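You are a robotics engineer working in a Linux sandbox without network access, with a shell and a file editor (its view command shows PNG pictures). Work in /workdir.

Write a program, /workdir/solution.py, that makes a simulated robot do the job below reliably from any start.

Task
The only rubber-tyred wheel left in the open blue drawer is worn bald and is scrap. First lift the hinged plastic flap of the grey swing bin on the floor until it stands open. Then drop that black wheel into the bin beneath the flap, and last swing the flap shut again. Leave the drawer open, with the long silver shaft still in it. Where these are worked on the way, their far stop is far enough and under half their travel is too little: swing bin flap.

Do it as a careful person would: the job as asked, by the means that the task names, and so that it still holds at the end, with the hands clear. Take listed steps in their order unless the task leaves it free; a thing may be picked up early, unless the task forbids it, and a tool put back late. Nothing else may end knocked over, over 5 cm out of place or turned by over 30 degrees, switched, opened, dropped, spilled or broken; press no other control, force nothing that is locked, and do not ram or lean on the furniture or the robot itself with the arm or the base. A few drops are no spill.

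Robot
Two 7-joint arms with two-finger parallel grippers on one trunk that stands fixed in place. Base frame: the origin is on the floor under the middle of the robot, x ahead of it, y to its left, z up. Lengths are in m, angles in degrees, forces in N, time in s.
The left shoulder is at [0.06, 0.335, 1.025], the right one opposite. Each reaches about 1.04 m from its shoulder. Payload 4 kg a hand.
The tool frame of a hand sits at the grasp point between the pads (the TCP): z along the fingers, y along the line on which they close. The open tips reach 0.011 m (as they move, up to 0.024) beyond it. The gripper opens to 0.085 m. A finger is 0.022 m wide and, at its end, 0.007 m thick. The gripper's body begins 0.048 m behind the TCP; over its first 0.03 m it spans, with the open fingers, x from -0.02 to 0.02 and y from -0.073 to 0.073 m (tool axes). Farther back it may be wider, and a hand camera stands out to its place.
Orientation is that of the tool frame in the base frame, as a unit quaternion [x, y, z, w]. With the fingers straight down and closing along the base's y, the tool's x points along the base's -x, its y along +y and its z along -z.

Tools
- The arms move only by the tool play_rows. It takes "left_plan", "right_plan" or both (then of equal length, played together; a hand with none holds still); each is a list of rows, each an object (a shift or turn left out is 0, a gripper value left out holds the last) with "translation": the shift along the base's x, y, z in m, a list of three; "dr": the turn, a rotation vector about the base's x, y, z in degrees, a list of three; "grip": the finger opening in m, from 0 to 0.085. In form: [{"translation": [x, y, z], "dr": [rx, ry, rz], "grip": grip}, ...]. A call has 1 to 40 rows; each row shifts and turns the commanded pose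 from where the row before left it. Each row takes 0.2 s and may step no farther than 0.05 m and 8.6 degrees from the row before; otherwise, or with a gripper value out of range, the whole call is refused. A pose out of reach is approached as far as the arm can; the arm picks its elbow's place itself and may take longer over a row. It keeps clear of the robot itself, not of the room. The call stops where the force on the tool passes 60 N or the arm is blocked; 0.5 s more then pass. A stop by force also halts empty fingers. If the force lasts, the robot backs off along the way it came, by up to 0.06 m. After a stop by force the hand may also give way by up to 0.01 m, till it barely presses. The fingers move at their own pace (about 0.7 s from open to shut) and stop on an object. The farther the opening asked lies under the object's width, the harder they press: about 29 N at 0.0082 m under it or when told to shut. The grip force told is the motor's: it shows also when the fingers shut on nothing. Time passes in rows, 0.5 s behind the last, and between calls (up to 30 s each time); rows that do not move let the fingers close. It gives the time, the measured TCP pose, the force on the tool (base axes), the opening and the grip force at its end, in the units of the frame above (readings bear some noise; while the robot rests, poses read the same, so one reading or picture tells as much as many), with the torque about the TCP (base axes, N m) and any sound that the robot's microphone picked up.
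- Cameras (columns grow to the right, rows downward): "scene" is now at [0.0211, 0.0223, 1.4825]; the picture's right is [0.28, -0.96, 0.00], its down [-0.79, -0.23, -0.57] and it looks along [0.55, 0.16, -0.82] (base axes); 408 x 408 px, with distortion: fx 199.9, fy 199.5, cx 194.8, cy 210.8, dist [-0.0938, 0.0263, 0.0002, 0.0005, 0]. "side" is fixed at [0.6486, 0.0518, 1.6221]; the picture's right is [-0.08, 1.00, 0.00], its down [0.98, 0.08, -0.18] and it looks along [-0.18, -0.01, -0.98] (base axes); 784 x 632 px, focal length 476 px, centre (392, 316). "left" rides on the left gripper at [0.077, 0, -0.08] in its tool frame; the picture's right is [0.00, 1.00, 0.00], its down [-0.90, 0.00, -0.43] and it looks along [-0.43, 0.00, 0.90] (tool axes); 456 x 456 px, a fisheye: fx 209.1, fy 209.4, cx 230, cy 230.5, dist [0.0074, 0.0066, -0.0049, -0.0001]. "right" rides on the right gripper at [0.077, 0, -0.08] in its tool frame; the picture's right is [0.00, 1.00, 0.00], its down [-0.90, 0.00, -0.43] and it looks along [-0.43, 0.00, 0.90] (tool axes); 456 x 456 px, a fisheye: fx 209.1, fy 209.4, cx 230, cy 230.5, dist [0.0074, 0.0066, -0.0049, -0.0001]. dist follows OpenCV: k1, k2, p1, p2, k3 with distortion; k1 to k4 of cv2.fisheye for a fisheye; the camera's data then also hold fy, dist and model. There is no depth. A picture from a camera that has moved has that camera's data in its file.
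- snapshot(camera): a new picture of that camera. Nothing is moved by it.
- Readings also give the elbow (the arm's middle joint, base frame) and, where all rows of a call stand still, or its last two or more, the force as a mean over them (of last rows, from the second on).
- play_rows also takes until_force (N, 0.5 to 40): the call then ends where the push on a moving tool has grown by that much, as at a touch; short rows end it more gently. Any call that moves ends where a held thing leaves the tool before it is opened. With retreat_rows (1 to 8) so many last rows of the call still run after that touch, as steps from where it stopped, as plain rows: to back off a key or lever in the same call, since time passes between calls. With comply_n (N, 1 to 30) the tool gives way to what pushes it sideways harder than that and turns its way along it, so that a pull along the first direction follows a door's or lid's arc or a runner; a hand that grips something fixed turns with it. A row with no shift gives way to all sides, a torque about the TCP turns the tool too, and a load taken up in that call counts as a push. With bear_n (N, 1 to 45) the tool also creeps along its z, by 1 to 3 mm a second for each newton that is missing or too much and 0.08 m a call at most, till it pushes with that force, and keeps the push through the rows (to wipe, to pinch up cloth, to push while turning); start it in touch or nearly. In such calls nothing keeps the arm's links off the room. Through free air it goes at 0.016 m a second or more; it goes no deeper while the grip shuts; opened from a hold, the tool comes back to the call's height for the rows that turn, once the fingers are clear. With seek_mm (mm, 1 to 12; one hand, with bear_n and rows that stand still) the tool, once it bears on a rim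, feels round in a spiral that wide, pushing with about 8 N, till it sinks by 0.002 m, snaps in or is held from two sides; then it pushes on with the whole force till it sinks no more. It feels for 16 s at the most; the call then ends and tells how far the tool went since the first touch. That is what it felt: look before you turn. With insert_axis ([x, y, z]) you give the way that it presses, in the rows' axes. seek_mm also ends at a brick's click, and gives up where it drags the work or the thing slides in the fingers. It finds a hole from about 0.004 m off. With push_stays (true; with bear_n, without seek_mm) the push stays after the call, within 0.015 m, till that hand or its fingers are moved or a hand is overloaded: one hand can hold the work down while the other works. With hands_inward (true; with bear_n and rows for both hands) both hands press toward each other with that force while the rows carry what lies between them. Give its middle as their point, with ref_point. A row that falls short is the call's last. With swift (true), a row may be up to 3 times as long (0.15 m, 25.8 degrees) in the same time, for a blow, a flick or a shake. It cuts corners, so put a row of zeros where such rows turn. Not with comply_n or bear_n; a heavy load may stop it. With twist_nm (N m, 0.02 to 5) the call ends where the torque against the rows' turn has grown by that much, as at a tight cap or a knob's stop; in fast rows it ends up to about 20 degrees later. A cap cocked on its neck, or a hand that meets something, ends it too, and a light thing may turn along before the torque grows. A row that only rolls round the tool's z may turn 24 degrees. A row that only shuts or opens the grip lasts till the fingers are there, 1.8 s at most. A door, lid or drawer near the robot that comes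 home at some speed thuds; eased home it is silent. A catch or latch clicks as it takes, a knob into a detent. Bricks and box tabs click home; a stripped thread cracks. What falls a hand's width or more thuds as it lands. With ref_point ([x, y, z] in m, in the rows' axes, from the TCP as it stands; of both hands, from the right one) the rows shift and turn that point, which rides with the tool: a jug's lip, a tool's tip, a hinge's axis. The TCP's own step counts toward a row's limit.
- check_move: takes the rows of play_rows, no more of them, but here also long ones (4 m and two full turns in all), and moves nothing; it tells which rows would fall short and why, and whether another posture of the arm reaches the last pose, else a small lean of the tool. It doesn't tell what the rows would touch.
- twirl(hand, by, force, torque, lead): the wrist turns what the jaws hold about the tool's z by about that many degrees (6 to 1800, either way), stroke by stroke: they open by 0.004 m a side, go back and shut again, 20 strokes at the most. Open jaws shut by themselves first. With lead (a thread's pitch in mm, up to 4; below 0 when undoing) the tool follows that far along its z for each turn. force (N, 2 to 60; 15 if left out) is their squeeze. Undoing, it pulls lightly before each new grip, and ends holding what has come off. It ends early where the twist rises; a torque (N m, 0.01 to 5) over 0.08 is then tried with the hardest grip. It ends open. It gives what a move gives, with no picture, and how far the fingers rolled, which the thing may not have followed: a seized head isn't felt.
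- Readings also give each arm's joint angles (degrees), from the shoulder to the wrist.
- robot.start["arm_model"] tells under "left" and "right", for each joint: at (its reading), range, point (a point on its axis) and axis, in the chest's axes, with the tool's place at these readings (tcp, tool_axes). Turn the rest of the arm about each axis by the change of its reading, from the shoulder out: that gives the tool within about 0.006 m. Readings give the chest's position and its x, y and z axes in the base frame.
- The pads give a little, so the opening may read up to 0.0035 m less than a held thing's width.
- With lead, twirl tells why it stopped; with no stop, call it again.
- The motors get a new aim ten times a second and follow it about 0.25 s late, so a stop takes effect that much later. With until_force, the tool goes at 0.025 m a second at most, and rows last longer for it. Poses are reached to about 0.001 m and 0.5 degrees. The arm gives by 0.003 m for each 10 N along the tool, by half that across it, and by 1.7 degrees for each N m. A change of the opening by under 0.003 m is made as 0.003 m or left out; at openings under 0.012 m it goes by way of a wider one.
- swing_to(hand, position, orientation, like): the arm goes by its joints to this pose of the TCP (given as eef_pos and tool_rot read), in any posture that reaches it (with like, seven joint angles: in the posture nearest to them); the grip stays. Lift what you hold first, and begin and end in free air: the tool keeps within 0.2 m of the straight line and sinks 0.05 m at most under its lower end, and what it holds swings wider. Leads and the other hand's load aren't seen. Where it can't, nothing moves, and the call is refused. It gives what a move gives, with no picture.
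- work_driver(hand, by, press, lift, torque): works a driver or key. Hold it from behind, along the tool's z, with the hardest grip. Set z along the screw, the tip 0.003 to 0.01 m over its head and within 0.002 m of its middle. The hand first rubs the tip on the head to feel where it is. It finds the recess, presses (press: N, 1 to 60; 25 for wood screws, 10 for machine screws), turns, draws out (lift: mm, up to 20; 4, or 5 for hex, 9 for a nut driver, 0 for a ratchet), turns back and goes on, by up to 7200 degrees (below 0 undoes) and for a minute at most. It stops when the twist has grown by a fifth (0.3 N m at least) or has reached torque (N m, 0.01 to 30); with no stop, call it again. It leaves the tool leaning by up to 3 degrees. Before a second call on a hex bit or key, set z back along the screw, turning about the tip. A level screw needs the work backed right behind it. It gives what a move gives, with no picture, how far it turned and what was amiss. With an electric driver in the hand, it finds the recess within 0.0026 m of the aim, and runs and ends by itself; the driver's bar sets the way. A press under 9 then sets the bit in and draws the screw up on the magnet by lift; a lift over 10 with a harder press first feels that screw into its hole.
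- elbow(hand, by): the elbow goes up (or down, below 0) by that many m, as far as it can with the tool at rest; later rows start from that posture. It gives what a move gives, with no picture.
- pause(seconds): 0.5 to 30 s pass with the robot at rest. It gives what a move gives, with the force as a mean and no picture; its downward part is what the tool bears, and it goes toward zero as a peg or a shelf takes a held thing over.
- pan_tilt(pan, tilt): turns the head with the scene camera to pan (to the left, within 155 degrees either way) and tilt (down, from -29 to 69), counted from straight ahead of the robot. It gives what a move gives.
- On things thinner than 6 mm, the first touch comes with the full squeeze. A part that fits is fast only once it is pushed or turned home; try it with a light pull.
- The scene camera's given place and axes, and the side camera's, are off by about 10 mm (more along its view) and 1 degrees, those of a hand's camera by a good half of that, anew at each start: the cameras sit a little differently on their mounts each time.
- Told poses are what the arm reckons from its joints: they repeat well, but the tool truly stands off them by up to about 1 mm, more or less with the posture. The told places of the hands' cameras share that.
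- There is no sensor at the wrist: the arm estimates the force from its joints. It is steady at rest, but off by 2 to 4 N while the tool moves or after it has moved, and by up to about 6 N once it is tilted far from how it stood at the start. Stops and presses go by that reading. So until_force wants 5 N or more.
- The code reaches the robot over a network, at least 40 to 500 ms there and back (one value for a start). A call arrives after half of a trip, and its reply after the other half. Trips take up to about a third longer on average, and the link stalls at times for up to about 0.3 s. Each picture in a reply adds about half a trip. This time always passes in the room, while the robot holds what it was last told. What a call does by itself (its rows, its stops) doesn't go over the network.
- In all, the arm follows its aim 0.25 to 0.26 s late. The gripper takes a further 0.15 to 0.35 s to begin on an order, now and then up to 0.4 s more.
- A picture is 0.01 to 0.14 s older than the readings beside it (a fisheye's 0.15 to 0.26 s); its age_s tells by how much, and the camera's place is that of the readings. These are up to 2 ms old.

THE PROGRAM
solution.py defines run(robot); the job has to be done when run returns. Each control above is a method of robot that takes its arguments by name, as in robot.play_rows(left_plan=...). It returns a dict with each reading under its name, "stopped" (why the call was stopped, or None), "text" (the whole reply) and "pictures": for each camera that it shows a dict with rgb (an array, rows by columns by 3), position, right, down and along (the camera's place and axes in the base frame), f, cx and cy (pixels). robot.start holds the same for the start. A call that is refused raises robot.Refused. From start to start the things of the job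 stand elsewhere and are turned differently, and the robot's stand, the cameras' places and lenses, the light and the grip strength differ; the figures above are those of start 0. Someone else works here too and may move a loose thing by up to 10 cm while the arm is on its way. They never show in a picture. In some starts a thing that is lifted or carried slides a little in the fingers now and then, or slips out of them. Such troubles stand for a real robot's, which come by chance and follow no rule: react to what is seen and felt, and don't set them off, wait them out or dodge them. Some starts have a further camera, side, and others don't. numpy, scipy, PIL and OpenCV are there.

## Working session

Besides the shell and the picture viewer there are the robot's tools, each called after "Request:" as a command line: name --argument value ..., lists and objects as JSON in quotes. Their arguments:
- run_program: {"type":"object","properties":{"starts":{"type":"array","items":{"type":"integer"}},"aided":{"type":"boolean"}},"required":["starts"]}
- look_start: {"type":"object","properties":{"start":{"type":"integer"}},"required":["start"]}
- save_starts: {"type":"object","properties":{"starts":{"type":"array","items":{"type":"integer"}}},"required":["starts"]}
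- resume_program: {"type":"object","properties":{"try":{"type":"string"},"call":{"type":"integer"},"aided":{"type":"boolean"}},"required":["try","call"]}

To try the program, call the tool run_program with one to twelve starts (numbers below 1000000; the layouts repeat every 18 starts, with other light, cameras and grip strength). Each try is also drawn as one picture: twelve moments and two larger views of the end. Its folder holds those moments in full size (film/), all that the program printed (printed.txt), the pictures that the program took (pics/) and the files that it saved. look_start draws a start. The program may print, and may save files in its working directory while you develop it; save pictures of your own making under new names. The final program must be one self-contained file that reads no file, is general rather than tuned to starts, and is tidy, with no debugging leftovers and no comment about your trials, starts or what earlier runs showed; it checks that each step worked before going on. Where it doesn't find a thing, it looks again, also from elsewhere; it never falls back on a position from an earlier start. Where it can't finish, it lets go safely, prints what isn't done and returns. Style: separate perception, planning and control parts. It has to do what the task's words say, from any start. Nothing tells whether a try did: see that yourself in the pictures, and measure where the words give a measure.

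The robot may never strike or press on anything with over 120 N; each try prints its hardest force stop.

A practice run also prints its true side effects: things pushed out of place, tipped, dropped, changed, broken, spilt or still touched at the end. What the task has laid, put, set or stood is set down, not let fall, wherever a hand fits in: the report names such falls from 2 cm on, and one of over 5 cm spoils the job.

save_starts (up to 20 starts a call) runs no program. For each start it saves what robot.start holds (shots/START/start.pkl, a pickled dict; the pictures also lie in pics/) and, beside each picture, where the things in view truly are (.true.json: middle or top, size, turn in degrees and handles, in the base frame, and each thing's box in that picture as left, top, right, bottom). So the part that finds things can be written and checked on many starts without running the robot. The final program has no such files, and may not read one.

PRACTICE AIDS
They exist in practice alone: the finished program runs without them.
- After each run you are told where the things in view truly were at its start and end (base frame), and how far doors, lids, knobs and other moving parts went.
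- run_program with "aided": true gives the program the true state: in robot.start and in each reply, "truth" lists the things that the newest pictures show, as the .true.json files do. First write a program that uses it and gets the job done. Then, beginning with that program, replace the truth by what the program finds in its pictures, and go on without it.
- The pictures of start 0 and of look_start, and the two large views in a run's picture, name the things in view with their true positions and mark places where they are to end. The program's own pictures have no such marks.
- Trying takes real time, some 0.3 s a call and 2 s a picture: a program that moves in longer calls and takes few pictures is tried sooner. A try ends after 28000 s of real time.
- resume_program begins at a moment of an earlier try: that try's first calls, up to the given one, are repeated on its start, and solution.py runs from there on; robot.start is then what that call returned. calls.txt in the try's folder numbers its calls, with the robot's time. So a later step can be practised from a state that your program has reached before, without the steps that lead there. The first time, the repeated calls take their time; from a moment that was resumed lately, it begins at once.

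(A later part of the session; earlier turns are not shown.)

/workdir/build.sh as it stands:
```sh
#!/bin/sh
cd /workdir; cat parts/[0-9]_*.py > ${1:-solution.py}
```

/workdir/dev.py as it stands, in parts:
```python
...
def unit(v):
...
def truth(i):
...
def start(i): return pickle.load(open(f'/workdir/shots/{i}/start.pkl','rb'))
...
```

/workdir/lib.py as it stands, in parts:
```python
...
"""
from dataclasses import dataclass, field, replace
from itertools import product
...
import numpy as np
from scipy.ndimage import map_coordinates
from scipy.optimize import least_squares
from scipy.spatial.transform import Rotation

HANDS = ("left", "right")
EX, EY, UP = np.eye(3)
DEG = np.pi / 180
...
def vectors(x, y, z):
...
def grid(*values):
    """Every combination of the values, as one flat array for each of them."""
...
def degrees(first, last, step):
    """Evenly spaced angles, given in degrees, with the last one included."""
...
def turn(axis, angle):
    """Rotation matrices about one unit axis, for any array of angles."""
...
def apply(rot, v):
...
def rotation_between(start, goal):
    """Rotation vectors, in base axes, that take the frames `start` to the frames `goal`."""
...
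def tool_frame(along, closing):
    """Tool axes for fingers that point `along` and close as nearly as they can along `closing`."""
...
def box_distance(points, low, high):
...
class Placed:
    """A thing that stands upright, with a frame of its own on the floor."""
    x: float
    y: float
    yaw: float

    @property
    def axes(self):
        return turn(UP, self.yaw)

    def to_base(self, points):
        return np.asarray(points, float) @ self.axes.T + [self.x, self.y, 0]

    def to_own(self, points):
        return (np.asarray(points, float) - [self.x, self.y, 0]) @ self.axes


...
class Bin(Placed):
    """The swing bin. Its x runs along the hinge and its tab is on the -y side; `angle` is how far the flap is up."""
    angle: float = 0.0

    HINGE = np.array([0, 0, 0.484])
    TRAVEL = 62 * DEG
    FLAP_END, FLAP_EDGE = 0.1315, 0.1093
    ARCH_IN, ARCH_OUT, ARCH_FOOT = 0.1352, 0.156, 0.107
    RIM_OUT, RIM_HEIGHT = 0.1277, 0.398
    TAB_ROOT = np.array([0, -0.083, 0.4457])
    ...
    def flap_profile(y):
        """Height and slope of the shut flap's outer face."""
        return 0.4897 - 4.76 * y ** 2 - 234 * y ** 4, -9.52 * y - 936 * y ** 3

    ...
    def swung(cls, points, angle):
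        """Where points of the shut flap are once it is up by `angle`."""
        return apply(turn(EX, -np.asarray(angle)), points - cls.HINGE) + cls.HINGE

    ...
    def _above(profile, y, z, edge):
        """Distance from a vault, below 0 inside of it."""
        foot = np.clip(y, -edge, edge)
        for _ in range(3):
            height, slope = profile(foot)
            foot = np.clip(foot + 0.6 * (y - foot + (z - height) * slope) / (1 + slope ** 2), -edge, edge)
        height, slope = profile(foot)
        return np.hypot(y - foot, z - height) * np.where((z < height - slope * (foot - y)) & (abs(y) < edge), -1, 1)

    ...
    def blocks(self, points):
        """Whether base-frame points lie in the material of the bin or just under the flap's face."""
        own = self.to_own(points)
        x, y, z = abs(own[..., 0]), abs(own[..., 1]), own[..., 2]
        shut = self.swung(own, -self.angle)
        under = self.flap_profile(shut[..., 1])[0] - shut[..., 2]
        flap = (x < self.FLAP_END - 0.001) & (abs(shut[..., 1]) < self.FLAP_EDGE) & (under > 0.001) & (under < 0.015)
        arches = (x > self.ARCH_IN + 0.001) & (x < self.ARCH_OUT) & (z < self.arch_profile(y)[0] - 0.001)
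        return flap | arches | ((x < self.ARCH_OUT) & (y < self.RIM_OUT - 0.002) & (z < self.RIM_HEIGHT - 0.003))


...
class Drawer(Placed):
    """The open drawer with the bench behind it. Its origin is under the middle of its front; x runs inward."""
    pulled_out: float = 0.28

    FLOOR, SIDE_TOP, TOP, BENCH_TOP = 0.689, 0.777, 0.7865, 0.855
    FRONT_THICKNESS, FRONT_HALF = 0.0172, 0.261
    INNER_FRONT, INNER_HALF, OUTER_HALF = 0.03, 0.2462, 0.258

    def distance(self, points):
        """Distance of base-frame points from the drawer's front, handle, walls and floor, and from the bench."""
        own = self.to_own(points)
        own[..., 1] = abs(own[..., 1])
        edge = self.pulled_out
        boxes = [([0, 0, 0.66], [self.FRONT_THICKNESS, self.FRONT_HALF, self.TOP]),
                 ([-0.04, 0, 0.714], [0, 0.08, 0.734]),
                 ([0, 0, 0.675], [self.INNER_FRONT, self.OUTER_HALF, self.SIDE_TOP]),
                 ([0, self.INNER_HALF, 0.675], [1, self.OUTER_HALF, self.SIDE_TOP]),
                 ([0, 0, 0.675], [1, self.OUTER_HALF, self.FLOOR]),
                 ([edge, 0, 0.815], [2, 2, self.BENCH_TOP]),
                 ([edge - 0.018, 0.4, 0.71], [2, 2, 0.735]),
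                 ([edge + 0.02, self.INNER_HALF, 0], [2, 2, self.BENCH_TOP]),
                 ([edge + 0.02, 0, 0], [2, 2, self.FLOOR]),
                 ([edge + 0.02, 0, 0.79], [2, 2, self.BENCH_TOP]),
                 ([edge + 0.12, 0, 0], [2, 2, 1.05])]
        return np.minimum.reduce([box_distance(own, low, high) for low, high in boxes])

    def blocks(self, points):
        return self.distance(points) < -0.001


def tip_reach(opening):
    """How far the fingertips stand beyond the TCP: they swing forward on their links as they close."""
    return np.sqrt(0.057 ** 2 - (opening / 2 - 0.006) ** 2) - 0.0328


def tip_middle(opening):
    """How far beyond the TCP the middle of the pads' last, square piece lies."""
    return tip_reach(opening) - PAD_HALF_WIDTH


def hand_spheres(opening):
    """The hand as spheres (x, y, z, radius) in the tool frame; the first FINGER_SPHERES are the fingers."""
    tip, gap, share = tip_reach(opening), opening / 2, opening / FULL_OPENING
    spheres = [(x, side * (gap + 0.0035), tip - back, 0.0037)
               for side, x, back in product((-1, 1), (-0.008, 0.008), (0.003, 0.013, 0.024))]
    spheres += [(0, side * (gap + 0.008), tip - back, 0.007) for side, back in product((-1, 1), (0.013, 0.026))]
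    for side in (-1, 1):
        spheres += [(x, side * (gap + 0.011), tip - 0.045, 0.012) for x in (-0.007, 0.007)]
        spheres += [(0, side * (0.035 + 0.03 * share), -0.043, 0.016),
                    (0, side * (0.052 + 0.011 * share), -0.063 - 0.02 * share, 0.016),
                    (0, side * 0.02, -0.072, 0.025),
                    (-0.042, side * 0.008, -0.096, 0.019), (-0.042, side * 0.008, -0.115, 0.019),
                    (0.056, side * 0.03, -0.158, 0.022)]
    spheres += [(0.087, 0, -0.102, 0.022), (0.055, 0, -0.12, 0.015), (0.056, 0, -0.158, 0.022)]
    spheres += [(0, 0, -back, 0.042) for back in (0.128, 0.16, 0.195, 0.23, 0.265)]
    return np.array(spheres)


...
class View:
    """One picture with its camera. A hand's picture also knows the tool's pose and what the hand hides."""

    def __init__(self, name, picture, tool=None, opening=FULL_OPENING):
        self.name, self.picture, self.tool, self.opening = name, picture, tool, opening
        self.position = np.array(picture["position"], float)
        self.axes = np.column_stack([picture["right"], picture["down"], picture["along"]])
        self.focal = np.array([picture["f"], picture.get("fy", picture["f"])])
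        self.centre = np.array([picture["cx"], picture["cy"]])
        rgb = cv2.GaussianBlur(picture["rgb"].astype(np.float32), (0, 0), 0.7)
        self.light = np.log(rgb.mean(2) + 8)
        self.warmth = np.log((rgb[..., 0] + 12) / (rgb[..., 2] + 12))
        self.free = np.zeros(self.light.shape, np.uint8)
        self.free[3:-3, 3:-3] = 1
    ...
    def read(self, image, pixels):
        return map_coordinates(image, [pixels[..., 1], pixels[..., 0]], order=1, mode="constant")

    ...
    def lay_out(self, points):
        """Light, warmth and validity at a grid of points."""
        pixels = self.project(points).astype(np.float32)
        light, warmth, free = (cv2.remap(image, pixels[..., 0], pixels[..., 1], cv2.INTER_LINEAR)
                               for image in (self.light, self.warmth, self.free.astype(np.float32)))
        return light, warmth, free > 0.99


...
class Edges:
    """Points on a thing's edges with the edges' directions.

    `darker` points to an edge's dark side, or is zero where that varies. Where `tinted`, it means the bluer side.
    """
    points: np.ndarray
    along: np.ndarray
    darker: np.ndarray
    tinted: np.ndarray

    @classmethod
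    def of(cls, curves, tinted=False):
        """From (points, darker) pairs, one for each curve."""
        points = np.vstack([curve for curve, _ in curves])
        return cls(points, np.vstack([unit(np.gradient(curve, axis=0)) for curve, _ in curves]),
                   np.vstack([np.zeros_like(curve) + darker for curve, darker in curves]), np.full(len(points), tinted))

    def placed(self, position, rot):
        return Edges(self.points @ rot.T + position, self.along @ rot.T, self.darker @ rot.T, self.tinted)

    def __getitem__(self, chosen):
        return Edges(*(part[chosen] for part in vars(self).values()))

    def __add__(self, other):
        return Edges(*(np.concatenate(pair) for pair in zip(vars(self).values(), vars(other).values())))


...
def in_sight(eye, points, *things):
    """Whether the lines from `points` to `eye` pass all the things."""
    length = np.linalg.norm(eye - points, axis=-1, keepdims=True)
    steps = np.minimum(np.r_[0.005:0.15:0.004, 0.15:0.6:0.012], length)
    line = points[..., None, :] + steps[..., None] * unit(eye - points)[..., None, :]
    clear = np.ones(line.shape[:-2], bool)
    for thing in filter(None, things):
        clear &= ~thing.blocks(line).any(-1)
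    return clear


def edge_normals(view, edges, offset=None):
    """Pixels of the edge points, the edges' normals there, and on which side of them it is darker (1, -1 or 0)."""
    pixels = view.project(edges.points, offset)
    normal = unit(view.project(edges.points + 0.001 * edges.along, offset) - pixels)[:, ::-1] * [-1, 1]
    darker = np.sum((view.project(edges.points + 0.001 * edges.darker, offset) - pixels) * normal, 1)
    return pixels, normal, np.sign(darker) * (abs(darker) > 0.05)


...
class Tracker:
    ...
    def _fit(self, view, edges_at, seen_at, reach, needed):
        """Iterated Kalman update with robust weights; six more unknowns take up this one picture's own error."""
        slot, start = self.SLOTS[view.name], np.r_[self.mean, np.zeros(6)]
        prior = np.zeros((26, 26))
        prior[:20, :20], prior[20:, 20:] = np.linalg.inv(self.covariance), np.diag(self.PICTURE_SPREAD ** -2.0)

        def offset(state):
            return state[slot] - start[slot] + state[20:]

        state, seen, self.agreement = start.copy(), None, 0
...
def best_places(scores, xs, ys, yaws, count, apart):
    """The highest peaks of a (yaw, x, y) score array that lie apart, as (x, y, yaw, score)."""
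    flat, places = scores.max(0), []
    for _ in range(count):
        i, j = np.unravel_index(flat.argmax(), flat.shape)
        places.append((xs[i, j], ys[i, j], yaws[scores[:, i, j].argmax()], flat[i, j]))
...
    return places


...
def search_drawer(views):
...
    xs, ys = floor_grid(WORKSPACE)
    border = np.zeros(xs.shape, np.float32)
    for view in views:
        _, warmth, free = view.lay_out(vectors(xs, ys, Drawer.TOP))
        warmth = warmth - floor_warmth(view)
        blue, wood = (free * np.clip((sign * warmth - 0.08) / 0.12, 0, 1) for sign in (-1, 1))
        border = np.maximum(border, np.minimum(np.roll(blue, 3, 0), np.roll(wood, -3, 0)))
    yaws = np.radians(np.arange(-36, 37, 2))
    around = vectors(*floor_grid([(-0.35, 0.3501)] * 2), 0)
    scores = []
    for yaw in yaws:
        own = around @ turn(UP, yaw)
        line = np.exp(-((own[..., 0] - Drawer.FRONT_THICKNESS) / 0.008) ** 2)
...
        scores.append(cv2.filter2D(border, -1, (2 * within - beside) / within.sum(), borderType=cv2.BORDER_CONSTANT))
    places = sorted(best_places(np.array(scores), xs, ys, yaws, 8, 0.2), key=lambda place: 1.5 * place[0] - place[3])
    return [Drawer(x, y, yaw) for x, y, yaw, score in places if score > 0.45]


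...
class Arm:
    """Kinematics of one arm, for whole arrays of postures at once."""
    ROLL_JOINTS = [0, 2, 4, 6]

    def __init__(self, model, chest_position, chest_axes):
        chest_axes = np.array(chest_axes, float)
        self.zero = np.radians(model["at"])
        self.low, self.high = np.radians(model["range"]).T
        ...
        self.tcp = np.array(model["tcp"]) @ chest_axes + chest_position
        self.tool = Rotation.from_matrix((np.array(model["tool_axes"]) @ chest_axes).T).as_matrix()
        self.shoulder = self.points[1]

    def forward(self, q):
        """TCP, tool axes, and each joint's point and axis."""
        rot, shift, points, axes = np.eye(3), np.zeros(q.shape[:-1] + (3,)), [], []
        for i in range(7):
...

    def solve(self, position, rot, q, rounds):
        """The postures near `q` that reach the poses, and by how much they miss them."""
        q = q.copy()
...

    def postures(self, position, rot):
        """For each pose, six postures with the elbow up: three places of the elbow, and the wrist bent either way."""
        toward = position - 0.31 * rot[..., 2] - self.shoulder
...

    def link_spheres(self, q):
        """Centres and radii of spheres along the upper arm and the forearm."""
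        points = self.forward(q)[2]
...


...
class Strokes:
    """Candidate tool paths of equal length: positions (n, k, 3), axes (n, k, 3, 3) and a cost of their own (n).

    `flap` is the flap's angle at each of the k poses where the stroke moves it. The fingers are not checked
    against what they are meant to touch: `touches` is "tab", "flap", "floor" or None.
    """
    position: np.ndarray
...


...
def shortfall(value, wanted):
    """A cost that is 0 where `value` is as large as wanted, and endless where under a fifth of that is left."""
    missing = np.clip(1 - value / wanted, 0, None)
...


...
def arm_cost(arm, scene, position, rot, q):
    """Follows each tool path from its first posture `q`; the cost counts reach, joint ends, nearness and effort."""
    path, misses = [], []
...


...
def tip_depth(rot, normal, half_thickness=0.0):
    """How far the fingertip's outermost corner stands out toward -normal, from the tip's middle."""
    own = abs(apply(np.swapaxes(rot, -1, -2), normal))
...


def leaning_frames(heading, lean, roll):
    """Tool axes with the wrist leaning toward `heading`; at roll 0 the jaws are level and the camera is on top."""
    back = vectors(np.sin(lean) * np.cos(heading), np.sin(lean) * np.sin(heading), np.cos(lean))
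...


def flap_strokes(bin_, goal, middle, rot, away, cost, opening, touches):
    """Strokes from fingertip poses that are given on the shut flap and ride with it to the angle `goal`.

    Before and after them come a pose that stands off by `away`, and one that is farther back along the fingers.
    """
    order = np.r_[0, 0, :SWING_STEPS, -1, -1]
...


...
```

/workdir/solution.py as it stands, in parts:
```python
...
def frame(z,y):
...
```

```bash
cd /workdir; python - <<'E'
import dev
s=dev.start(0)
print(s['arm_model']['left']['range'], s['arm_model']['right']['range'])
for i in range(18):
    s=dev.start(i); print(i, s['left_joint angles'], s['right_joint angles'], s['left_opening'])
E
cat > parts/1_shapes.py <<'E'
# ======================================================================================================================
# Shapes
# ======================================================================================================================

FULL_OPENING = 0.085
PAD_HALF_WIDTH, PAD_THICKNESS = 0.011, 0.0067


@dataclass(frozen=True)
class Placed:
    """A thing that stands upright, with a frame of its own on the floor."""
    x: float
    y: float
    yaw: float

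    @property
    def axes(self):
        return turn(UP, self.yaw)

    def to_base(self, points):
        return np.asarray(points, float) @ self.axes.T + [self.x, self.y, 0]

    def to_own(self, points):
        return (np.asarray(points, float) - [self.x, self.y, 0]) @ self.axes


@dataclass(frozen=True)
class Ledge:
    """A flat strip of the shut flap that runs along the hinge. It reaches `out` from its root; `face` is its top."""
    part: str
    root: np.ndarray
    out: np.ndarray
    half_length: float
    width: float = 0.0186
    half_thickness: float = 0.002

    @property
    def face(self):
        return np.cross(self.out, EX)

    def distance(self, points):
        own = (points - self.root) @ np.column_stack([EX, self.out, self.face])
        corner = np.array([self.half_length, self.width, self.half_thickness])
        return box_distance(own, corner * [-1, 0, -1], corner)


@dataclass(frozen=True)
class Bin(Placed):
    """The swing bin. Its x runs along the hinge and its tab is on the -y side; `angle` is how far the flap is up."""
    angle: float = 0.0

    HINGE = np.array([0, 0, 0.484])
    TRAVEL = 62 * DEG
    FLAP_END, FLAP_EDGE = 0.1315, 0.1093
    ARCH_IN, ARCH_OUT = 0.1352, 0.156
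    RIM_OUT, RIM_HEIGHT = 0.1277, 0.398
    SLOT_MIDDLE = 0.062
    TAB = Ledge("tab", np.array([0, -0.083, 0.4457]), unit([0, -0.799, 0.602]), 0.037)
    LIP = Ledge("flap", np.array([0, -0.0997, 0.4164]), unit([0, -0.435, -0.9]), FLAP_END)

    @staticmethod
    def flap_profile(y):
        """Height and slope of the shut flap's outer face."""
        return 0.4897 - 4.76 * y ** 2 - 234 * y ** 4, -9.52 * y - 936 * y ** 3

    @staticmethod
    def arch_profile(y):
        return 0.4949 - 3.72 * y ** 2 - 290 * y ** 4, -7.44 * y - 1160 * y ** 3

    @classmethod
    def swung(cls, points, angle):
        """Where points of the shut flap are once it is up by `angle`."""
        return apply(turn(EX, -np.asarray(angle)), points - cls.HINGE) + cls.HINGE

    @staticmethod
    def _above(profile, y, z, edge):
        """Distance from a vault, below 0 inside of it."""
        foot = np.clip(y, -edge, edge)
        for _ in range(3):
            height, slope = profile(foot)
            foot = np.clip(foot + 0.6 * (y - foot + (z - height) * slope) / (1 + slope ** 2), -edge, edge)
        height, slope = profile(foot)
        return np.hypot(y - foot, z - height) * np.where((z < height - slope * (foot - y)) & (abs(y) < edge), -1, 1)

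    def distance(self, points, angle=None, without=None):
        """Distance of base-frame points from the bin's body, flap and tab; one of these may be left out."""
        own = self.to_own(points)
        x, y, z = abs(own[..., 0]), own[..., 1], own[..., 2]
        side = vectors(x, abs(y), z)
        walls = box_distance(side, [0, self.FLAP_EDGE, 0], [0.16, 0.13, self.RIM_HEIGHT + 0.004])
        inside = box_distance(side, [0, 0, 0], [0.16, 0.13, 0.33])
        arches = np.maximum(self._above(self.arch_profile, y, np.maximum(z, 0.42), 0.116),
                            np.maximum(self.ARCH_IN - x, x - 0.16))
        shut = self.swung(own, -np.asarray(self.angle if angle is None else angle))
        parts = {"body": np.minimum.reduce([walls, inside, arches]),
                 "flap": np.hypot(self._above(self.flap_profile, shut[..., 1], shut[..., 2], self.FLAP_EDGE),
                                  np.maximum(x - self.FLAP_END, 0)),
                 "tab": self.TAB.distance(shut)}
        return np.minimum.reduce([distance for part, distance in parts.items() if part != without])

    def blocks(self, points):
        """Whether base-frame points lie in the material of the bin or just under the flap's face."""
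        own = self.to_own(points)
        x, y, z = abs(own[..., 0]), abs(own[..., 1]), own[..., 2]
        shut = self.swung(own, -self.angle)
        under = self.flap_profile(shut[..., 1])[0] - shut[..., 2]
        flap = (x < self.FLAP_END - 0.001) & (abs(shut[..., 1]) < self.FLAP_EDGE) & (under > 0.001) & (under < 0.015)
        arches = (x > self.ARCH_IN + 0.001) & (x < self.ARCH_OUT) & (z < self.arch_profile(y)[0] - 0.001)
        return flap | arches | ((x < self.ARCH_OUT) & (y < self.RIM_OUT - 0.002) & (z < self.RIM_HEIGHT - 0.003))


@dataclass(frozen=True)
class Drawer(Placed):
    """The open drawer with the bench behind it. Its origin is under the middle of its front; x runs inward."""
    pulled_out: float = 0.28

    BOTTOM, FLOOR, SIDE_TOP, TOP, BENCH_TOP = 0.66, 0.689, 0.777, 0.7865, 0.855
    FRONT_THICKNESS, FRONT_HALF = 0.0172, 0.261
    INNER_FRONT, INNER_HALF, OUTER_HALF = 0.03, 0.2462, 0.258

    def distance(self, points, without=None):
        """Distance of base-frame points from the drawer and the bench; the drawer's floor may be left out."""
        own = self.to_own(points)
        own[..., 1] = abs(own[..., 1])
        edge = self.pulled_out
        boxes = {"front": ([0, 0, self.BOTTOM], [self.FRONT_THICKNESS, self.FRONT_HALF, self.TOP]),
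                 "handle": ([-0.04, 0, 0.714], [0, 0.08, 0.734]),
                 "front wall": ([0, 0, 0.675], [self.INNER_FRONT, self.OUTER_HALF, self.SIDE_TOP]),
                 "sides": ([0, self.INNER_HALF, 0.675], [1, self.OUTER_HALF, self.SIDE_TOP]),
                 "floor": ([0, 0, 0.675], [1, self.OUTER_HALF, self.FLOOR]),
                 "bench top": ([edge, 0, 0.815], [2, 2, self.BENCH_TOP]),
                 "rail": ([edge + 0.02, 0, 0.79], [2, 2, self.BENCH_TOP]),
                 "other drawers": ([edge + 0.02, self.INNER_HALF, 0], [2, 2, self.BENCH_TOP]),
                 "other handles": ([edge - 0.018, 0.4, 0.71], [2, 2, 0.735]),
                 "shelf": ([edge + 0.02, 0, 0], [2, 2, self.BOTTOM]),
                 "things on the bench": ([edge + 0.12, 0, 0], [2, 2, 1.05])}
        return np.minimum.reduce([box_distance(own, *box) for part, box in boxes.items() if part != without])

    def blocks(self, points):
        return self.distance(points) < -0.001

    def outline(self):
        """Points that span the part of the drawer that sticks out."""
        return self.to_base(vectors(*grid(np.linspace(-0.005, self.pulled_out + 0.02, 8),
                                          np.linspace(-0.265, 0.265, 11), (self.BOTTOM, self.TOP))))


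@dataclass(frozen=True)
class Wheel:
    """The wheel, lying flat in the drawer."""
    x: float
    y: float

    RADIUS, WIDTH = 0.035, 0.027

    @property
    def centre(self):
        return np.array([self.x, self.y, Drawer.FLOOR + self.WIDTH / 2])

    def blocks(self, points):
        return np.zeros(points.shape[:-1], bool)


def tip_reach(opening):
    """How far the fingertips stand beyond the TCP: they swing forward on their links as they close."""
    return np.sqrt(0.057 ** 2 - (opening / 2 - 0.006) ** 2) - 0.0328


def tip_middle(opening):
    """How far beyond the TCP the middle of the pads' last, square piece lies."""
    return tip_reach(opening) - PAD_HALF_WIDTH


FINGER_SPHERES = 16
SHUT_TIP_BOXES = np.array([[[-0.011, -PAD_THICKNESS, -0.0265], [0.011, PAD_THICKNESS, 0.011]],     # from their middle
                           [[-0.007, -0.013, -0.03], [0.007, 0.013, 0.002]]])


def hand_spheres(opening, held=None):
    """The hand as spheres (x, y, z, radius) in the tool frame; the first FINGER_SPHERES are the fingers.

    `held` is the centre of the wheel, where the hand holds it.
    """
    tip, gap, share = tip_reach(opening), opening / 2, opening / FULL_OPENING
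    spheres = [(x, side * (gap + 0.0035), tip - back, 0.0037)
               for side, x, back in product((-1, 1), (-0.008, 0.008), (0.003, 0.013, 0.024))]
    spheres += [(0, side * (gap + 0.008), tip - back, 0.007) for side, back in product((-1, 1), (0.013, 0.026))]
    for side in (-1, 1):
        spheres += [(x, side * (gap + 0.011), tip - 0.045, 0.012) for x in (-0.007, 0.007)]
        spheres += [(0, side * (0.035 + 0.03 * share), -0.043, 0.016),
                    (0, side * (0.052 + 0.011 * share), -0.063 - 0.02 * share, 0.016),
                    (0, side * 0.02, -0.072, 0.025),
                    (-0.042, side * 0.008, -0.096, 0.019), (-0.042, side * 0.008, -0.115, 0.019),
                    (0.056, side * 0.03, -0.158, 0.022)]
    spheres += [(0.087, 0, -0.102, 0.022), (0.055, 0, -0.12, 0.015), (0.056, 0, -0.158, 0.022)]
    spheres += [(0, 0, -back, 0.042) for back in (0.128, 0.16, 0.195, 0.23, 0.265)]
    return np.array(spheres if held is None else spheres + [(*held, Wheel.RADIUS)])


def placed_spheres(position, rot, spheres):
    return position[..., None, :] + spheres[:, :3] @ np.swapaxes(rot, -1, -2)


def in_sight(eye, points, *things):
    """Whether the lines from `points` to `eye` pass all the things."""
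    length = np.linalg.norm(eye - points, axis=-1, keepdims=True)
    steps = np.minimum(np.r_[0.005:0.15:0.004, 0.15:0.6:0.012], length)
    line = points[..., None, :] + steps[..., None] * unit(eye - points)[..., None, :]
    clear = np.ones(line.shape[:-2], bool)
    for thing in filter(None, things):
        clear &= ~thing.blocks(line).any(-1)
    return clear


E
python - <<'E'
import numpy as np
f=lambda y:0.4897 - 4.76 * y ** 2 - 234 * y ** 4
a=np.array([-.1093,f(.1093)]); 
for y in (-.1,-.101,-.102): b=np.array([y,f(y)]); print(b,np.linalg.norm(a-b),(a-b)/np.linalg.norm(a-b))
print(np.cross([0,-.799,.602],[1,0,0]))
E
```

```text
[[-175.0, 175.0], [-126.0, 126.0], [-175.0, 175.0], [2.0, 145.0], [-175.0, 175.0], [-117.0, 117.0], [-175.0, 175.0]] [[-175.0, 175.0], [-126.0, 126.0], [-175.0, 175.0], [2.0, 145.0], [-175.0, 175.0], [-117.0, 117.0], [-175.0, 175.0]]
0 [-2.0, 8.4, 29.3, 110.8, -4.6, 61.8, -146.9] [32.9, 32.2, -10.0, 79.0, 5.7, 69.3, 136.6] 0.0851
1 [-13.1, 14.3, 25.4, 118.0, -8.0, 49.4, -136.8] [48.3, 25.5, 1.1, 87.9, -0.5, 66.7, 132.9] 0.0851
2 [5.4, 44.6, 46.0, 71.4, -31.4, 76.3, -140.8] [8.8, 40.9, -30.3, 81.2, 21.6, 63.7, 137.6] 0.0851
3 [6.7, 39.1, 45.0, 75.7, -27.5, 76.2, -141.7] [10.7, 37.2, -28.0, 75.7, 17.5, 71.3, 140.5] 0.0852
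4 [-11.7, 28.2, 29.5, 80.5, -13.9, 74.9, -138.1] [49.5, 26.9, -1.0, 80.7, 0.5, 72.3, 129.5] 0.0851
5 [-2.5, 31.8, 39.1, 77.3, -19.9, 77.7, -138.5] [27.3, 32.1, -15.0, 85.3, 8.8, 63.8, 135.9] 0.0851
6 [8.4, 28.7, 38.1, 82.0, -17.8, 75.4, -149.2] [32.9, 37.0, -11.2, 84.0, 7.8, 59.7, 134.1] 0.085
7 [12.2, 46.3, 47.0, 74.8, -33.7, 72.9, -144.6] [24.4, 30.9, -14.6, 91.2, 8.8, 59.0, 138.4] 0.0851
8 [12.5, 47.4, 50.9, 78.3, -37.1, 71.5, -139.2] [21.0, 29.0, -21.0, 85.3, 10.8, 67.7, 136.3] 0.0851
9 [-3.2, 31.3, 39.4, 78.3, -19.6, 77.3, -137.4] [45.6, 23.0, -1.1, 87.2, 0.5, 69.8, 133.2] 0.0851
10 [19.6, 42.0, 44.1, 83.7, -30.6, 66.7, -150.7] [23.6, 31.3, -18.1, 87.7, 10.5, 62.7, 135.9] 0.0852
11 [14.9, 46.2, 52.8, 72.0, -36.0, 78.3, -144.1] [-11.3, 45.8, -48.5, 74.6, 34.1, 74.2, 142.5] 0.0853
12 [12.8, 46.4, 51.6, 76.5, -36.1, 73.9, -140.3] [5.8, 39.1, -33.3, 81.2, 22.2, 66.3, 137.8] 0.0853
13 [-2.9, 26.8, 35.6, 85.8, -16.0, 72.5, -139.6] [48.2, 26.0, 0.3, 87.1, -0.1, 66.9, 132.0] 0.0851
14 [14.0, 9.1, 45.8, 112.0, -7.3, 61.8, -145.0] [48.3, 31.6, -1.7, 91.2, 1.0, 57.2, 129.7] 0.0852
15 [-2.9, 33.5, 38.3, 82.4, -21.1, 71.5, -136.7] [46.9, 24.3, 0.5, 89.1, -0.2, 66.6, 133.6] 0.0853
16 [-14.0, 21.4, -32.3, 93.1, 12.1, 69.0, 159.2] [-9.8, 32.9, -48.1, 81.1, 24.6, 76.7, 140.6] 0.0853
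17 [17.6, 24.9, 47.0, 109.2, -22.1, 55.3, -140.4] [33.0, 37.3, -11.2, 83.9, 7.9, 59.5, 134.0] 0.0853
[-0.1     0.4187] 0.021389096895361424 [-0.43480097 -0.90052658]
[-0.101       0.41679311] 0.019237219878031637 [-0.43145528 -0.90213433]
[-0.102       0.41484805] 0.01705117649207746 [-0.42812295 -0.9037205 ]
[-0.     0.602  0.799]
```

```bash
cd /workdir; sed -i 's/LIP = Ledge("flap", np.array(\[0, -0.0997, 0.4164\]), unit(\[0, -0.435, -0.9\]), FLAP_END)/LIP = Ledge("flap", np.array([0, -0.1004, 0.4166]), unit([0, -0.43, -0.903]), FLAP_END, half_thickness=0.001)/' parts/1_shapes.py
cat > parts/2_perception.py <<'E'
# ======================================================================================================================
# Perception
# ======================================================================================================================

CELL = 0.005                                    # grid of the views from above
WORKSPACE = ((0.1, 1.15), (-0.95, 0.95))        # x and y range in which things are looked for
NO_OFFSET = np.zeros(6)


class View:
    """One picture with its camera.

    A hand's picture also knows the tool's pose and what the hand hides. Its camera is corrected by `mount`:
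    a shift and a small turn in the camera's own axes.
    """

    def __init__(self, name, picture, mount=NO_OFFSET, tool=None, hand=None):
        self.name, self.picture, self.mount, self.tool = name, picture, mount, tool
        self.position = np.array(picture["position"], float)
        self.axes = np.column_stack([picture["right"], picture["down"], picture["along"]])
        self.position, self.axes = self.moved(mount)
        self.focal = np.array([picture["f"], picture.get("fy", picture["f"])])
        self.centre = np.array([picture["cx"], picture["cy"]])
        rgb = cv2.GaussianBlur(picture["rgb"].astype(np.float32), (0, 0), 0.7)
        self.light = np.log(rgb.mean(2) + 8)
        self.warmth = np.log((rgb[..., 0] + 12) / (rgb[..., 2] + 12))
        self.free = np.zeros(self.light.shape, np.float32)
        self.free[3:-3, 3:-3] = 1
        if picture.get("model") == "fisheye":
            rows, columns = np.indices(self.light.shape)
            self.free[np.hypot(columns - self.centre[0], rows - self.centre[1]) > 0.475 * len(rows)] = 0
        if hand is not None:
            self._hide_spheres(hand[(hand[:, 2] > -0.09) & (hand[:, 0] < 0.03)])

    def _hide_spheres(self, spheres):
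        centres = placed_spheres(*self.tool, spheres)
        radii = self.focal[0] * (spheres[:, 3] + 0.004) / np.linalg.norm(centres - self.position, axis=1)
        for pixel, radius in zip(self.project(centres), radii):
            cv2.circle(self.free, (int(pixel[0]), int(pixel[1])), int(1.1 * radius), 0, -1)

    def without(self, thing):
        """The same view with the part of the picture left out that a thing covers."""
        view = copy(self)
        view.free = self.free.copy()
        if thing:
            pixels = np.clip(self.project(thing.outline()), -999, 999).astype(np.int32)
            cv2.fillConvexPoly(view.free, cv2.convexHull(pixels), 0)
        return view

    def moved(self, offset):
        return self.position + self.axes @ offset[:3], self.axes @ Rotation.from_rotvec(offset[3:]).as_matrix()

    def project(self, points, offset=NO_OFFSET):
        position, axes = self.moved(offset)
        own = (points - position) @ axes
        flat, depth = own[..., :2], own[..., 2:]
        model, k = self.picture.get("model"), self.picture.get("dist")
        if model == "fisheye":
            radius = np.maximum(np.linalg.norm(flat, axis=-1, keepdims=True), 1e-9)
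            angle = np.minimum(np.arctan2(radius, depth), 1.5)
            flat = flat / radius * angle * np.polyval([k[3], k[2], k[1], k[0], 1], angle ** 2)
        else:
            flat = flat / np.maximum(depth, 1e-3)
            if model == "radial":
                square = np.minimum(np.sum(flat ** 2, -1, keepdims=True), 4)
                flat = flat * np.polyval([k[4], k[1], k[0], 1], square)
        return self.centre + self.focal * flat

    @staticmethod
    def read(image, pixels):
        return map_coordinates(image, [pixels[..., 1], pixels[..., 0]], order=1, mode="constant")

    def shows(self, points):
        return self.read(self.free, self.project(points)) > 0.99

    def lay_out(self, points):
        """Light, warmth and validity at a grid of points."""
        pixels = self.project(points).astype(np.float32)
        light, warmth, free = (cv2.remap(image, pixels[..., 0], pixels[..., 1], cv2.INTER_LINEAR)
                               for image in (self.light, self.warmth, self.free))
        return light, warmth, free > 0.99

    def colour_cast(self):
        """The warmth of the greyish parts of the picture."""
        warmth = self.warmth[self.free > 0]
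        return np.median(warmth[abs(warmth - np.percentile(warmth, 35)) < 0.15])


@dataclass
class Edges:
    """Points on a thing's edges with the edges' directions.

    `darker` points to an edge's dark side, or is zero where that varies. Where `tinted`, it means the bluer side.
    """
    points: np.ndarray
    along: np.ndarray
    darker: np.ndarray
    tinted: np.ndarray

    @classmethod
    def of(cls, curves, tinted=False):
        """From (points, darker) pairs, one for each curve."""
        points = np.vstack([curve for curve, _ in curves])
        along = np.vstack([unit(np.gradient(curve, axis=0)) for curve, _ in curves])
        darker = np.vstack([np.zeros_like(curve) + darker for curve, darker in curves])
        return cls(points, along, darker, np.full(len(points), tinted))

    def placed(self, position, rot):
        return Edges(self.points @ rot.T + position, self.along @ rot.T, self.darker @ rot.T, self.tinted)

    def __getitem__(self, chosen):
        return Edges(*(part[chosen] for part in vars(self).values()))

    def __add__(self, other):
        return Edges(*(np.concatenate(pair) for pair in zip(vars(self).values(), vars(other).values())))


def finger_edges():
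    """The edges of the open pads' metal backs and rubber faces as the hand's camera sees them, in the tool frame."""
    tip, gap, near = tip_reach(FULL_OPENING), FULL_OPENING / 2, PAD_HALF_WIDTH
    share, across = np.linspace(0.12, 0.88, 8), np.linspace(0.0029, 0.0051, 3)
    along, curves = tip - 0.003 - 0.0345 * share, []
    for side in (-1, 1):
        curves += [(vectors(near, side * (gap + 0.0012), along), -side * EY),
                   (vectors(near, side * (gap + PAD_THICKNESS), along), 0),
                   (vectors(near, side * (gap + across), tip - 0.003), 0),
                   (vectors(near, side * (gap + across), tip - 0.0375), -UP),
                   (vectors(0.0005 - near, side * gap, along), EX),
                   (vectors(near * (1 - 2 * share), side * gap, tip - 0.0004), -UP)]
    return Edges.of(curves)


def bin_edges(bin_, eye=None):
    across, along = np.linspace(-0.101, 0.101, 19), np.linspace(-0.11, 0.11, 13)
    hood, flap = [], []
    for side in (-1, 1):
        hood += [(vectors(side * Bin.ARCH_IN, across, Bin.arch_profile(across)[0]), -side * EX),
                 (vectors(side * Bin.ARCH_OUT, across[3:-3], Bin.arch_profile(across[3:-3])[0]), 0),
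                 (vectors(along, side * Bin.RIM_OUT, Bin.RIM_HEIGHT), 0)]
        flap += [(vectors(side * Bin.FLAP_END, across, Bin.flap_profile(across)[0]), side * EX * (bin_.angle < 3 * DEG)),
                 (vectors(along, side * Bin.FLAP_EDGE, Bin.flap_profile(Bin.FLAP_EDGE)[0]), 0)]
    swung = Edges.of(flap).placed(-Bin.HINGE, np.eye(3)).placed(Bin.HINGE, turn(EX, -bin_.angle))
    return (Edges.of(hood) + swung).placed([bin_.x, bin_.y, 0], bin_.axes)


def drawer_edges(drawer, eye=None):
    across, inward = np.linspace(-0.23, 0.23, 21), np.linspace(0.04, 0.25, 15)
    paint = [(vectors(Drawer.FRONT_THICKNESS, across, Drawer.TOP), -EX)]
    curves = [(vectors(0, across, Drawer.TOP), 0), (vectors(drawer.pulled_out, across[::2], Drawer.BENCH_TOP), -EX)]
    for side in (-1, 1):
        paint += [(vectors(np.linspace(0.004, 0.014, 3), side * Drawer.FRONT_HALF, Drawer.TOP), -side * EY)]
        curves += [(vectors(inward, side * Drawer.INNER_HALF, Drawer.SIDE_TOP), -side * EY),
                   (vectors(inward, side * Drawer.OUTER_HALF, Drawer.SIDE_TOP), side * EY)]
    return (Edges.of(paint, tinted=True) + Edges.of(curves)).placed([drawer.x, drawer.y, 0], drawer.axes)


def wheel_edges(wheel, eye):
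    """The tyre's outline: its upper shoulder on the far side and its lower shoulder on the near side."""
    around = degrees(0, 354, 6)
    outward, sight = vectors(np.cos(around), np.sin(around), 0), unit(wheel.centre - eye)
    normal = unit(outward * -sight[2] + (outward @ sight)[:, None] * UP)
    shoulder = 0.004
    ring = (Wheel.RADIUS - shoulder) * outward + np.sign(normal[:, 2:]) * (Wheel.WIDTH / 2 - shoulder) * UP
    return Edges(wheel.centre + ring + shoulder * normal, np.cross(UP, outward), -outward, np.zeros(len(around), bool))


def edge_normals(view, edges, offset=NO_OFFSET):
    """Pixels of the edge points, the edges' normals there, and on which side of them it is darker (1, -1 or 0)."""
    pixels = view.project(edges.points, offset)
    normal = unit(view.project(edges.points + 0.001 * edges.along, offset) - pixels)[:, ::-1] * [-1, 1]
    darker = np.sum((view.project(edges.points + 0.001 * edges.darker, offset) - pixels) * normal, 1)
    return pixels, normal, np.sign(darker) * (abs(darker) > 0.05)


def match_edges(view, edges, reach, offset):
    """The nearest clear edge within `reach` pixels of each model point: pixels, normals, and whether there is one."""
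    pixels, normal, dark_side = edge_normals(view, edges, offset)
    shifts = np.arange(-reach - 0.5, reach + 0.51, 0.25)
    band = (pixels[:, None, None] + shifts[:, None, None] * normal[:, None, None]
            + np.arange(-2, 3)[:, None] * (normal[:, ::-1] * [1, -1])[:, None, None])
    light, warmth = (view.read(image, band).mean(2) for image in (view.light, view.warmth))
    light, warmth, shifts = light[:, 4:] - light[:, :-4], warmth[:, 4:] - warmth[:, :-4], shifts[2:-2]
    signed = -dark_side[:, None] * np.where(edges.tinted[:, None], warmth, light)
    contrast = np.where(dark_side[:, None], signed, np.hypot(light, warmth))
    peak = (contrast >= np.roll(contrast, 1, 1)) & (contrast > np.roll(contrast, -1, 1)) & (contrast > 0.02)
    peak[:, [0, -1]] = False
    merit = peak * np.sqrt(abs(contrast)) * np.exp(-(shifts / reach) ** 2)
    return pixels + shifts[merit.argmax(1), None] * normal, normal, peak.any(1)


@dataclass(frozen=True)
class Belief:
    """One joint estimate of the bin, the drawer, the wheel, and how the hands' cameras really sit on their mounts.

    A picture refines it by drawing the projected edges of a model onto the edges that the picture shows.
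    Of the edge points that the last picture should have shown (`seen`), it did show `met`.
    """
    mean: np.ndarray
    covariance: np.ndarray
    known: frozenset = frozenset()
    seen: int = 0
    met: int = 0

    SLOTS = {"bin": np.r_[0:4], "drawer": np.r_[4:8], "wheel": np.r_[8:10], "left": np.r_[10:16], "right": np.r_[16:22]}
    MODELS = {"bin": (Bin, bin_edges), "drawer": (Drawer, drawer_edges), "wheel": (Wheel, wheel_edges)}
    MOUNT_SPREAD = np.array([0.004, 0.004, 0.007] + [0.55 * DEG] * 3)
    PICTURE_SPREAD = np.array([0.0006] * 3 + [0.15 * DEG] * 3)

    @classmethod
    def blank(cls):
        return cls(np.zeros(22), np.diag(np.r_[np.ones(10), cls.MOUNT_SPREAD, cls.MOUNT_SPREAD] ** 2))

    def __getitem__(self, name):
        return self.MODELS[name][0](*self.mean[self.SLOTS[name]]) if name in self.known else None

    @property
    def agreement(self):
        return self.met / max(self.seen, 25)

    def mount(self, hand):
        return self.mean[self.SLOTS[hand]]

    def assuming(self, name, values, spread):
        """The same belief with one part of it started afresh."""
        slot, mean, covariance = self.SLOTS[name], self.mean.copy(), self.covariance.copy()
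        mean[slot] = values
        covariance[slot] = covariance[:, slot] = 0
        covariance[slot, slot] = np.square(spread)
        return Belief(mean, covariance, self.known | {name})

    def calibrated(self, view):
        """With the camera's mount found from the open fingers in its picture."""
        edges = finger_edges().placed(*view.tool)
        shifts = np.column_stack(grid(*[np.arange(-0.015, 0.0151, 0.001)] * 2, np.arange(-0.026, 0.0261, 0.002)))
        _, normal, dark_side = edge_normals(view, edges)
        pixels = view.project(edges.points - (shifts @ view.axes.T)[:, None])
        step = view.read(view.light, pixels - 1.5 * normal) - view.read(view.light, pixels + 1.5 * normal)
        contrast = np.where(dark_side, dark_side * step, abs(step))
        shift = shifts[np.argmax(np.sum(contrast / (abs(contrast) + 0.15), 1))]
        guess = self.assuming(view.name, view.mount + np.r_[shift, 0, 0, 0], self.MOUNT_SPREAD)
        return guess._fitted(view, [], lambda _: edges, lambda _: np.ones(len(edges.points), bool), 3)

    def refined(self, name, view, guess, spread, reach):
        """With a thing fitted to a hand's picture, from a guess that is at most `reach` pixels off."""
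        kind, edges_of = self.MODELS[name]

        def edges_at(values):
            return edges_of(kind(*values), view.position)

        def seen_at(values):
            points = edges_at(values).points
            others = [] if name == "drawer" else [self["drawer"]]
            return view.shows(points) & in_sight(view.position, points, kind(*values), *others)

        return self.assuming(name, astuple(guess), spread)._fitted(view, self.SLOTS[name], edges_at, seen_at, reach)

    def _fitted(self, view, slot, edges_at, seen_at, reach):
        """Iterated Kalman update with robust weights; six more unknowns take up this one picture's own error."""
        size, mount = len(self.mean), self.SLOTS[view.name]
        start = np.r_[self.mean, NO_OFFSET]
        prior = block_diag(np.linalg.inv(self.covariance), np.diag(self.PICTURE_SPREAD ** -2.0))
        state = start.copy()
        for done, radius in enumerate(np.geomspace(reach, 2, 9)):
            values, offset = state[slot], state[mount] - view.mount + state[size:]
            if done % 4 == 0:
                seen = seen_at(values)
            if seen.sum() < 12:
                return self
            edges = edges_at(values)[seen]
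            found, normal, matched = match_edges(view, edges, radius, offset)

            def misfit(points, camera_offset):
                return np.sum((view.project(points, camera_offset) - found) * normal, 1)

            error, slopes = misfit(edges.points, offset), np.zeros((seen.sum(), len(state)))
            for column, step in zip(slot, 1e-6 * np.eye(len(slot))):
                slopes[:, column] = (misfit(edges_at(values + step).points[seen], offset) - error) / 1e-6
            for column, step in zip(mount, 1e-6 * np.eye(6)):
                slopes[:, column] = (misfit(edges.points, offset + step) - error) / 1e-6
            slopes[:, size:] = slopes[:, mount]
            change = np.zeros(len(state))
            for _ in range(4):
                weight = 0.7 * matched / (1 + ((error + slopes @ change) / (0.3 * radius)) ** 2)
                information = prior + slopes.T @ (weight[:, None] * slopes)
                change = -np.linalg.solve(information, slopes.T @ (weight * error) + prior @ (state - start))
            state = state + change
        met = np.sum(matched & (abs(error + slopes @ change) < 1.0))
        return Belief(state[:size], np.linalg.inv(information)[:size, :size], self.known, seen.sum(), met)


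def best_fit(beliefs, needed):
    """The fit that the picture bears out best, or None if it bears out none."""
    good = [belief for belief in beliefs if belief.agreement >= needed]
    return max(good, key=lambda belief: belief.met - 0.6 * belief.seen, default=None)


def floor_grid(area, cell=CELL):
    (x0, x1), (y0, y1) = area
    return np.meshgrid(np.arange(x0, x1, cell), np.arange(y0, y1, cell), indexing="ij")


def best_places(scores, xs, ys, yaws, count, apart):
    """The highest peaks of a (yaw, x, y) score array that lie apart, as (x, y, yaw, score)."""
    flat, places = scores.max(0), []
    for _ in range(count):
        i, j = np.unravel_index(flat.argmax(), flat.shape)
        places.append((xs[i, j], ys[i, j], yaws[scores[:, i, j].argmax()], flat[i, j]))
        flat = np.where(np.hypot(xs - xs[i, j], ys - ys[i, j]) < apart, -np.inf, flat)
    return places


def search_drawer(views):
    """Rough places of the front that sticks out: a line of a drawer's width with blue before and wood behind it."""
    xs, ys = floor_grid(WORKSPACE)
    border = np.zeros(xs.shape, np.float32)
    for view in views:
        _, warmth, free = view.lay_out(vectors(xs, ys, Drawer.TOP))
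        warmth = warmth - view.colour_cast()
        blue, wood = (free * np.clip((sign * warmth - 0.08) / 0.12, 0, 1) for sign in (-1, 1))
        border = np.maximum(border, np.minimum(np.roll(blue, 3, 0), np.roll(wood, -3, 0)))
    yaws, around, scores = degrees(-36, 36, 2), vectors(*floor_grid([(-0.35, 0.3501)] * 2), 0), []
    for yaw in yaws:
        own = around @ turn(UP, yaw)
        line = np.exp(-((own[..., 0] - Drawer.FRONT_THICKNESS) / 0.008) ** 2)
        within, beside = line * (abs(own[..., 1]) < Drawer.OUTER_HALF), line * (abs(own[..., 1]) < 0.34)
        scores.append(cv2.filter2D(border, -1, (2 * within - beside) / within.sum(), borderType=cv2.BORDER_CONSTANT))
    places = sorted(best_places(np.array(scores), xs, ys, yaws, 8, 0.2), key=lambda place: 1.5 * place[0] - place[3])
    return [Drawer(x, y, yaw) for x, y, yaw, score in places if score > 0.45]


def search_bin(views, area=WORKSPACE, angle=0.0, apart=0.03):
    """Rough places of the bin, best first: where a grey patch has edges that run like those of its hood and flap."""
    margin = round(0.2 / CELL)
    xs, ys = floor_grid([(low - 0.2, high + 0.2) for low, high in area])
    shape = Bin(0, 0, 0, angle)
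    edges = bin_edges(shape)
    edges = edges[in_sight(3 * UP, edges.points, shape) & (abs(edges.along[:, 2]) < 0.75)]
    levels, level_of = np.unique(np.round(edges.points[:, 2] / 0.015), return_inverse=True)
    runs, coloured = np.zeros((len(levels),) + xs.shape, np.complex64), np.zeros(xs.shape, np.float32)
    for view in views:
        for run_at_level, level in zip(runs, levels):
            light, warmth, free = view.lay_out(vectors(xs, ys, 0.015 * level))
            slope = (cv2.Sobel(light, -1, 0, 1) + 1j * cv2.Sobel(light, -1, 1, 0)) / 8
            doubled = binary_erosion(free) * slope ** 2 / (abs(slope) ** 2 + 0.025 ** 2)
            run_at_level += gaussian_filter(doubled, 1) / len(views)
        coloured += free * np.clip(abs(warmth - view.colour_cast()) / 0.2 - 1, 0, 1) / len(views)
    yaws, inner = degrees(0, 356 if angle > 5 * DEG else 176, 4), (slice(margin, -margin),) * 2
    scores = np.zeros((len(yaws),) + xs[inner].shape, np.float32)
    for score, yaw in zip(scores, yaws):
        turned = edges.placed(0, turn(UP, yaw))
        expected = np.conj(-(turned.along[:, 0] + 1j * turned.along[:, 1]) ** 2).astype(np.complex64)
        for (i, j), level, direction in zip(np.round(turned.points[:, :2] / CELL).astype(int), level_of, expected):
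            score += (runs[level, margin + i:i - margin, margin + j:j - margin] * direction).real
    scores = scores / len(edges.points) - 0.3 * cv2.blur(coloured, (36, 36))[inner]
    places = best_places(scores, xs[inner], ys[inner], yaws, 3, apart)
    return [Bin(x, y, yaw, angle) for x, y, yaw, score in places if score > 0.12]


def locate_drawer(belief, view):
    """The belief with the drawer fitted to a hand's view from above it, or None."""
    guesses = [belief["drawer"]] + search_drawer([view])[:1]
    return best_fit([belief.refined("drawer", view, guess, [0.02, 0.02, 3 * DEG, 0.01], 8) for guess in guesses], 0.7)


def follow_bin(belief, view, angle=None):
    """The belief with the bin fitted to a hand's view, if it is still about where it was; else None."""
    guess = belief["bin"] if angle is None else replace(belief["bin"], angle=angle)
    return best_fit([belief.refined("bin", view, guess, [0.003, 0.003, 1.5 * DEG, 2 * DEG], 6)], 0.72)


def locate_bin(belief, view, angles):
    """The belief with the bin fitted to a hand's view of all of it, or None. The flap is near one of the `angles`."""
    before = belief["bin"]
    near = ((before.x - 0.18, before.x + 0.18), (before.y - 0.18, before.y + 0.18))
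    places = [before] + search_bin([view.without(belief["drawer"])], near, angles[0])
    fits = []
    for angle, place in product(angles, places):
        half_turns = round((before.yaw - place.yaw) / np.pi) if angles[0] <= 5 * DEG else 0
        guess = replace(place, yaw=place.yaw + np.pi * half_turns, angle=angle)
        fits.append(belief.refined("bin", view, guess, [0.008, 0.008, 3 * DEG, 4 * DEG], 6))
    return best_fit(fits, 0.72)


def tab_points(bin_):
    return bin_.to_base(Bin.swung(Bin.TAB.root + 0.01 * Bin.TAB.out + np.linspace(-0.03, 0.03, 5)[:, None] * EX, bin_.angle))


def tab_signal(view, bin_, drawer):
    """How much the picture differs, where the tab should be, from the smooth flap beside it; None if it is hidden."""
    middle, hinge_axis = tab_points(bin_)[2], bin_.axes[:, 0]
    across = np.arange(-0.018, 0.0181, 0.001)[:, None, None] * unit(np.cross(middle - view.position, hinge_axis))
    along = np.arange(-0.08, 0.0801, 0.002)
    line = middle + along[:, None] * hinge_axis
    shown = view.shows(line) & in_sight(view.position, line, bin_, drawer)
    on_tab, beside = shown & (abs(along) < 0.03), shown & (abs(along) > 0.05)
    if min(on_tab.sum(), beside.sum()) < 10:
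        return None
    light = view.read(view.light, view.project(line + across))
    difference = light[:, on_tab].mean(1) - light[:, beside].mean(1)
    return np.std(difference - gaussian_filter(difference, 8, mode="nearest"))


def drawer_floor(view, drawer, height):
    """A fine grid over the inside of the drawer: points, light, warmth, and whether the picture shows them."""
    inside = ((Drawer.INNER_FRONT, drawer.pulled_out + 0.08), (-Drawer.INNER_HALF, Drawer.INNER_HALF))
    points = drawer.to_base(vectors(*floor_grid(inside, CELL / 2), Drawer.FLOOR + height))
    light, warmth, free = view.lay_out(points)
    coarse = in_sight(view.position, points[::4, ::4], drawer).astype(np.uint8)
    free &= cv2.resize(coarse, free.shape[::-1], interpolation=cv2.INTER_NEAREST) > 0
    return points, light, warmth, free


def locate_wheel(belief, view):
    """The belief with the wheel fitted to a hand's view into the drawer, or None: it is the dark disc on the wood."""
    points, light, warmth, free = drawer_floor(view, belief["drawer"], Wheel.WIDTH / 2)
    if not free.any():
        return None
    dark = (np.clip((np.percentile(light[free], 70) - light - 0.4) / 0.5, 0, 1)
            * np.clip((np.median(warmth[free]) - warmth + 0.1) / 0.15, 0, 1))
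    radius = np.hypot(*floor_grid([(-0.055, 0.0551)] * 2, CELL / 2))
    tyre, around = (radius > 0.012) & (radius < Wheel.RADIUS), (radius > 0.043) & (radius < 0.055)
    score = cv2.filter2D((dark * free).astype(np.float32), -1, tyre / tyre.sum() - around / around.sum(),
                         borderType=cv2.BORDER_CONSTANT)
    places = best_places(score[None], points[..., 0], points[..., 1], [0], 2, 0.05)
    return best_fit([belief.refined("wheel", view, Wheel(x, y), [0.01, 0.01], 8)
                     for x, y, _, score in places if score > 0.25], 0.6)


def find_clutter(view, drawer, wheel):
    """Spheres over whatever else lies in the drawer: narrow things that are paler than its wood."""
    points, _, warmth, free = drawer_floor(view, drawer, 0.0065)
    warmth = gaussian_filter(np.where(free, warmth, np.median(warmth[free])), 0.8)
    paler = cv2.morphologyEx(warmth, cv2.MORPH_BLACKHAT, np.ones((11, 11), np.uint8)) > 0.07
    paler &= binary_erosion(free, iterations=3) & (np.linalg.norm(points - wheel.centre, axis=-1) > 0.045)
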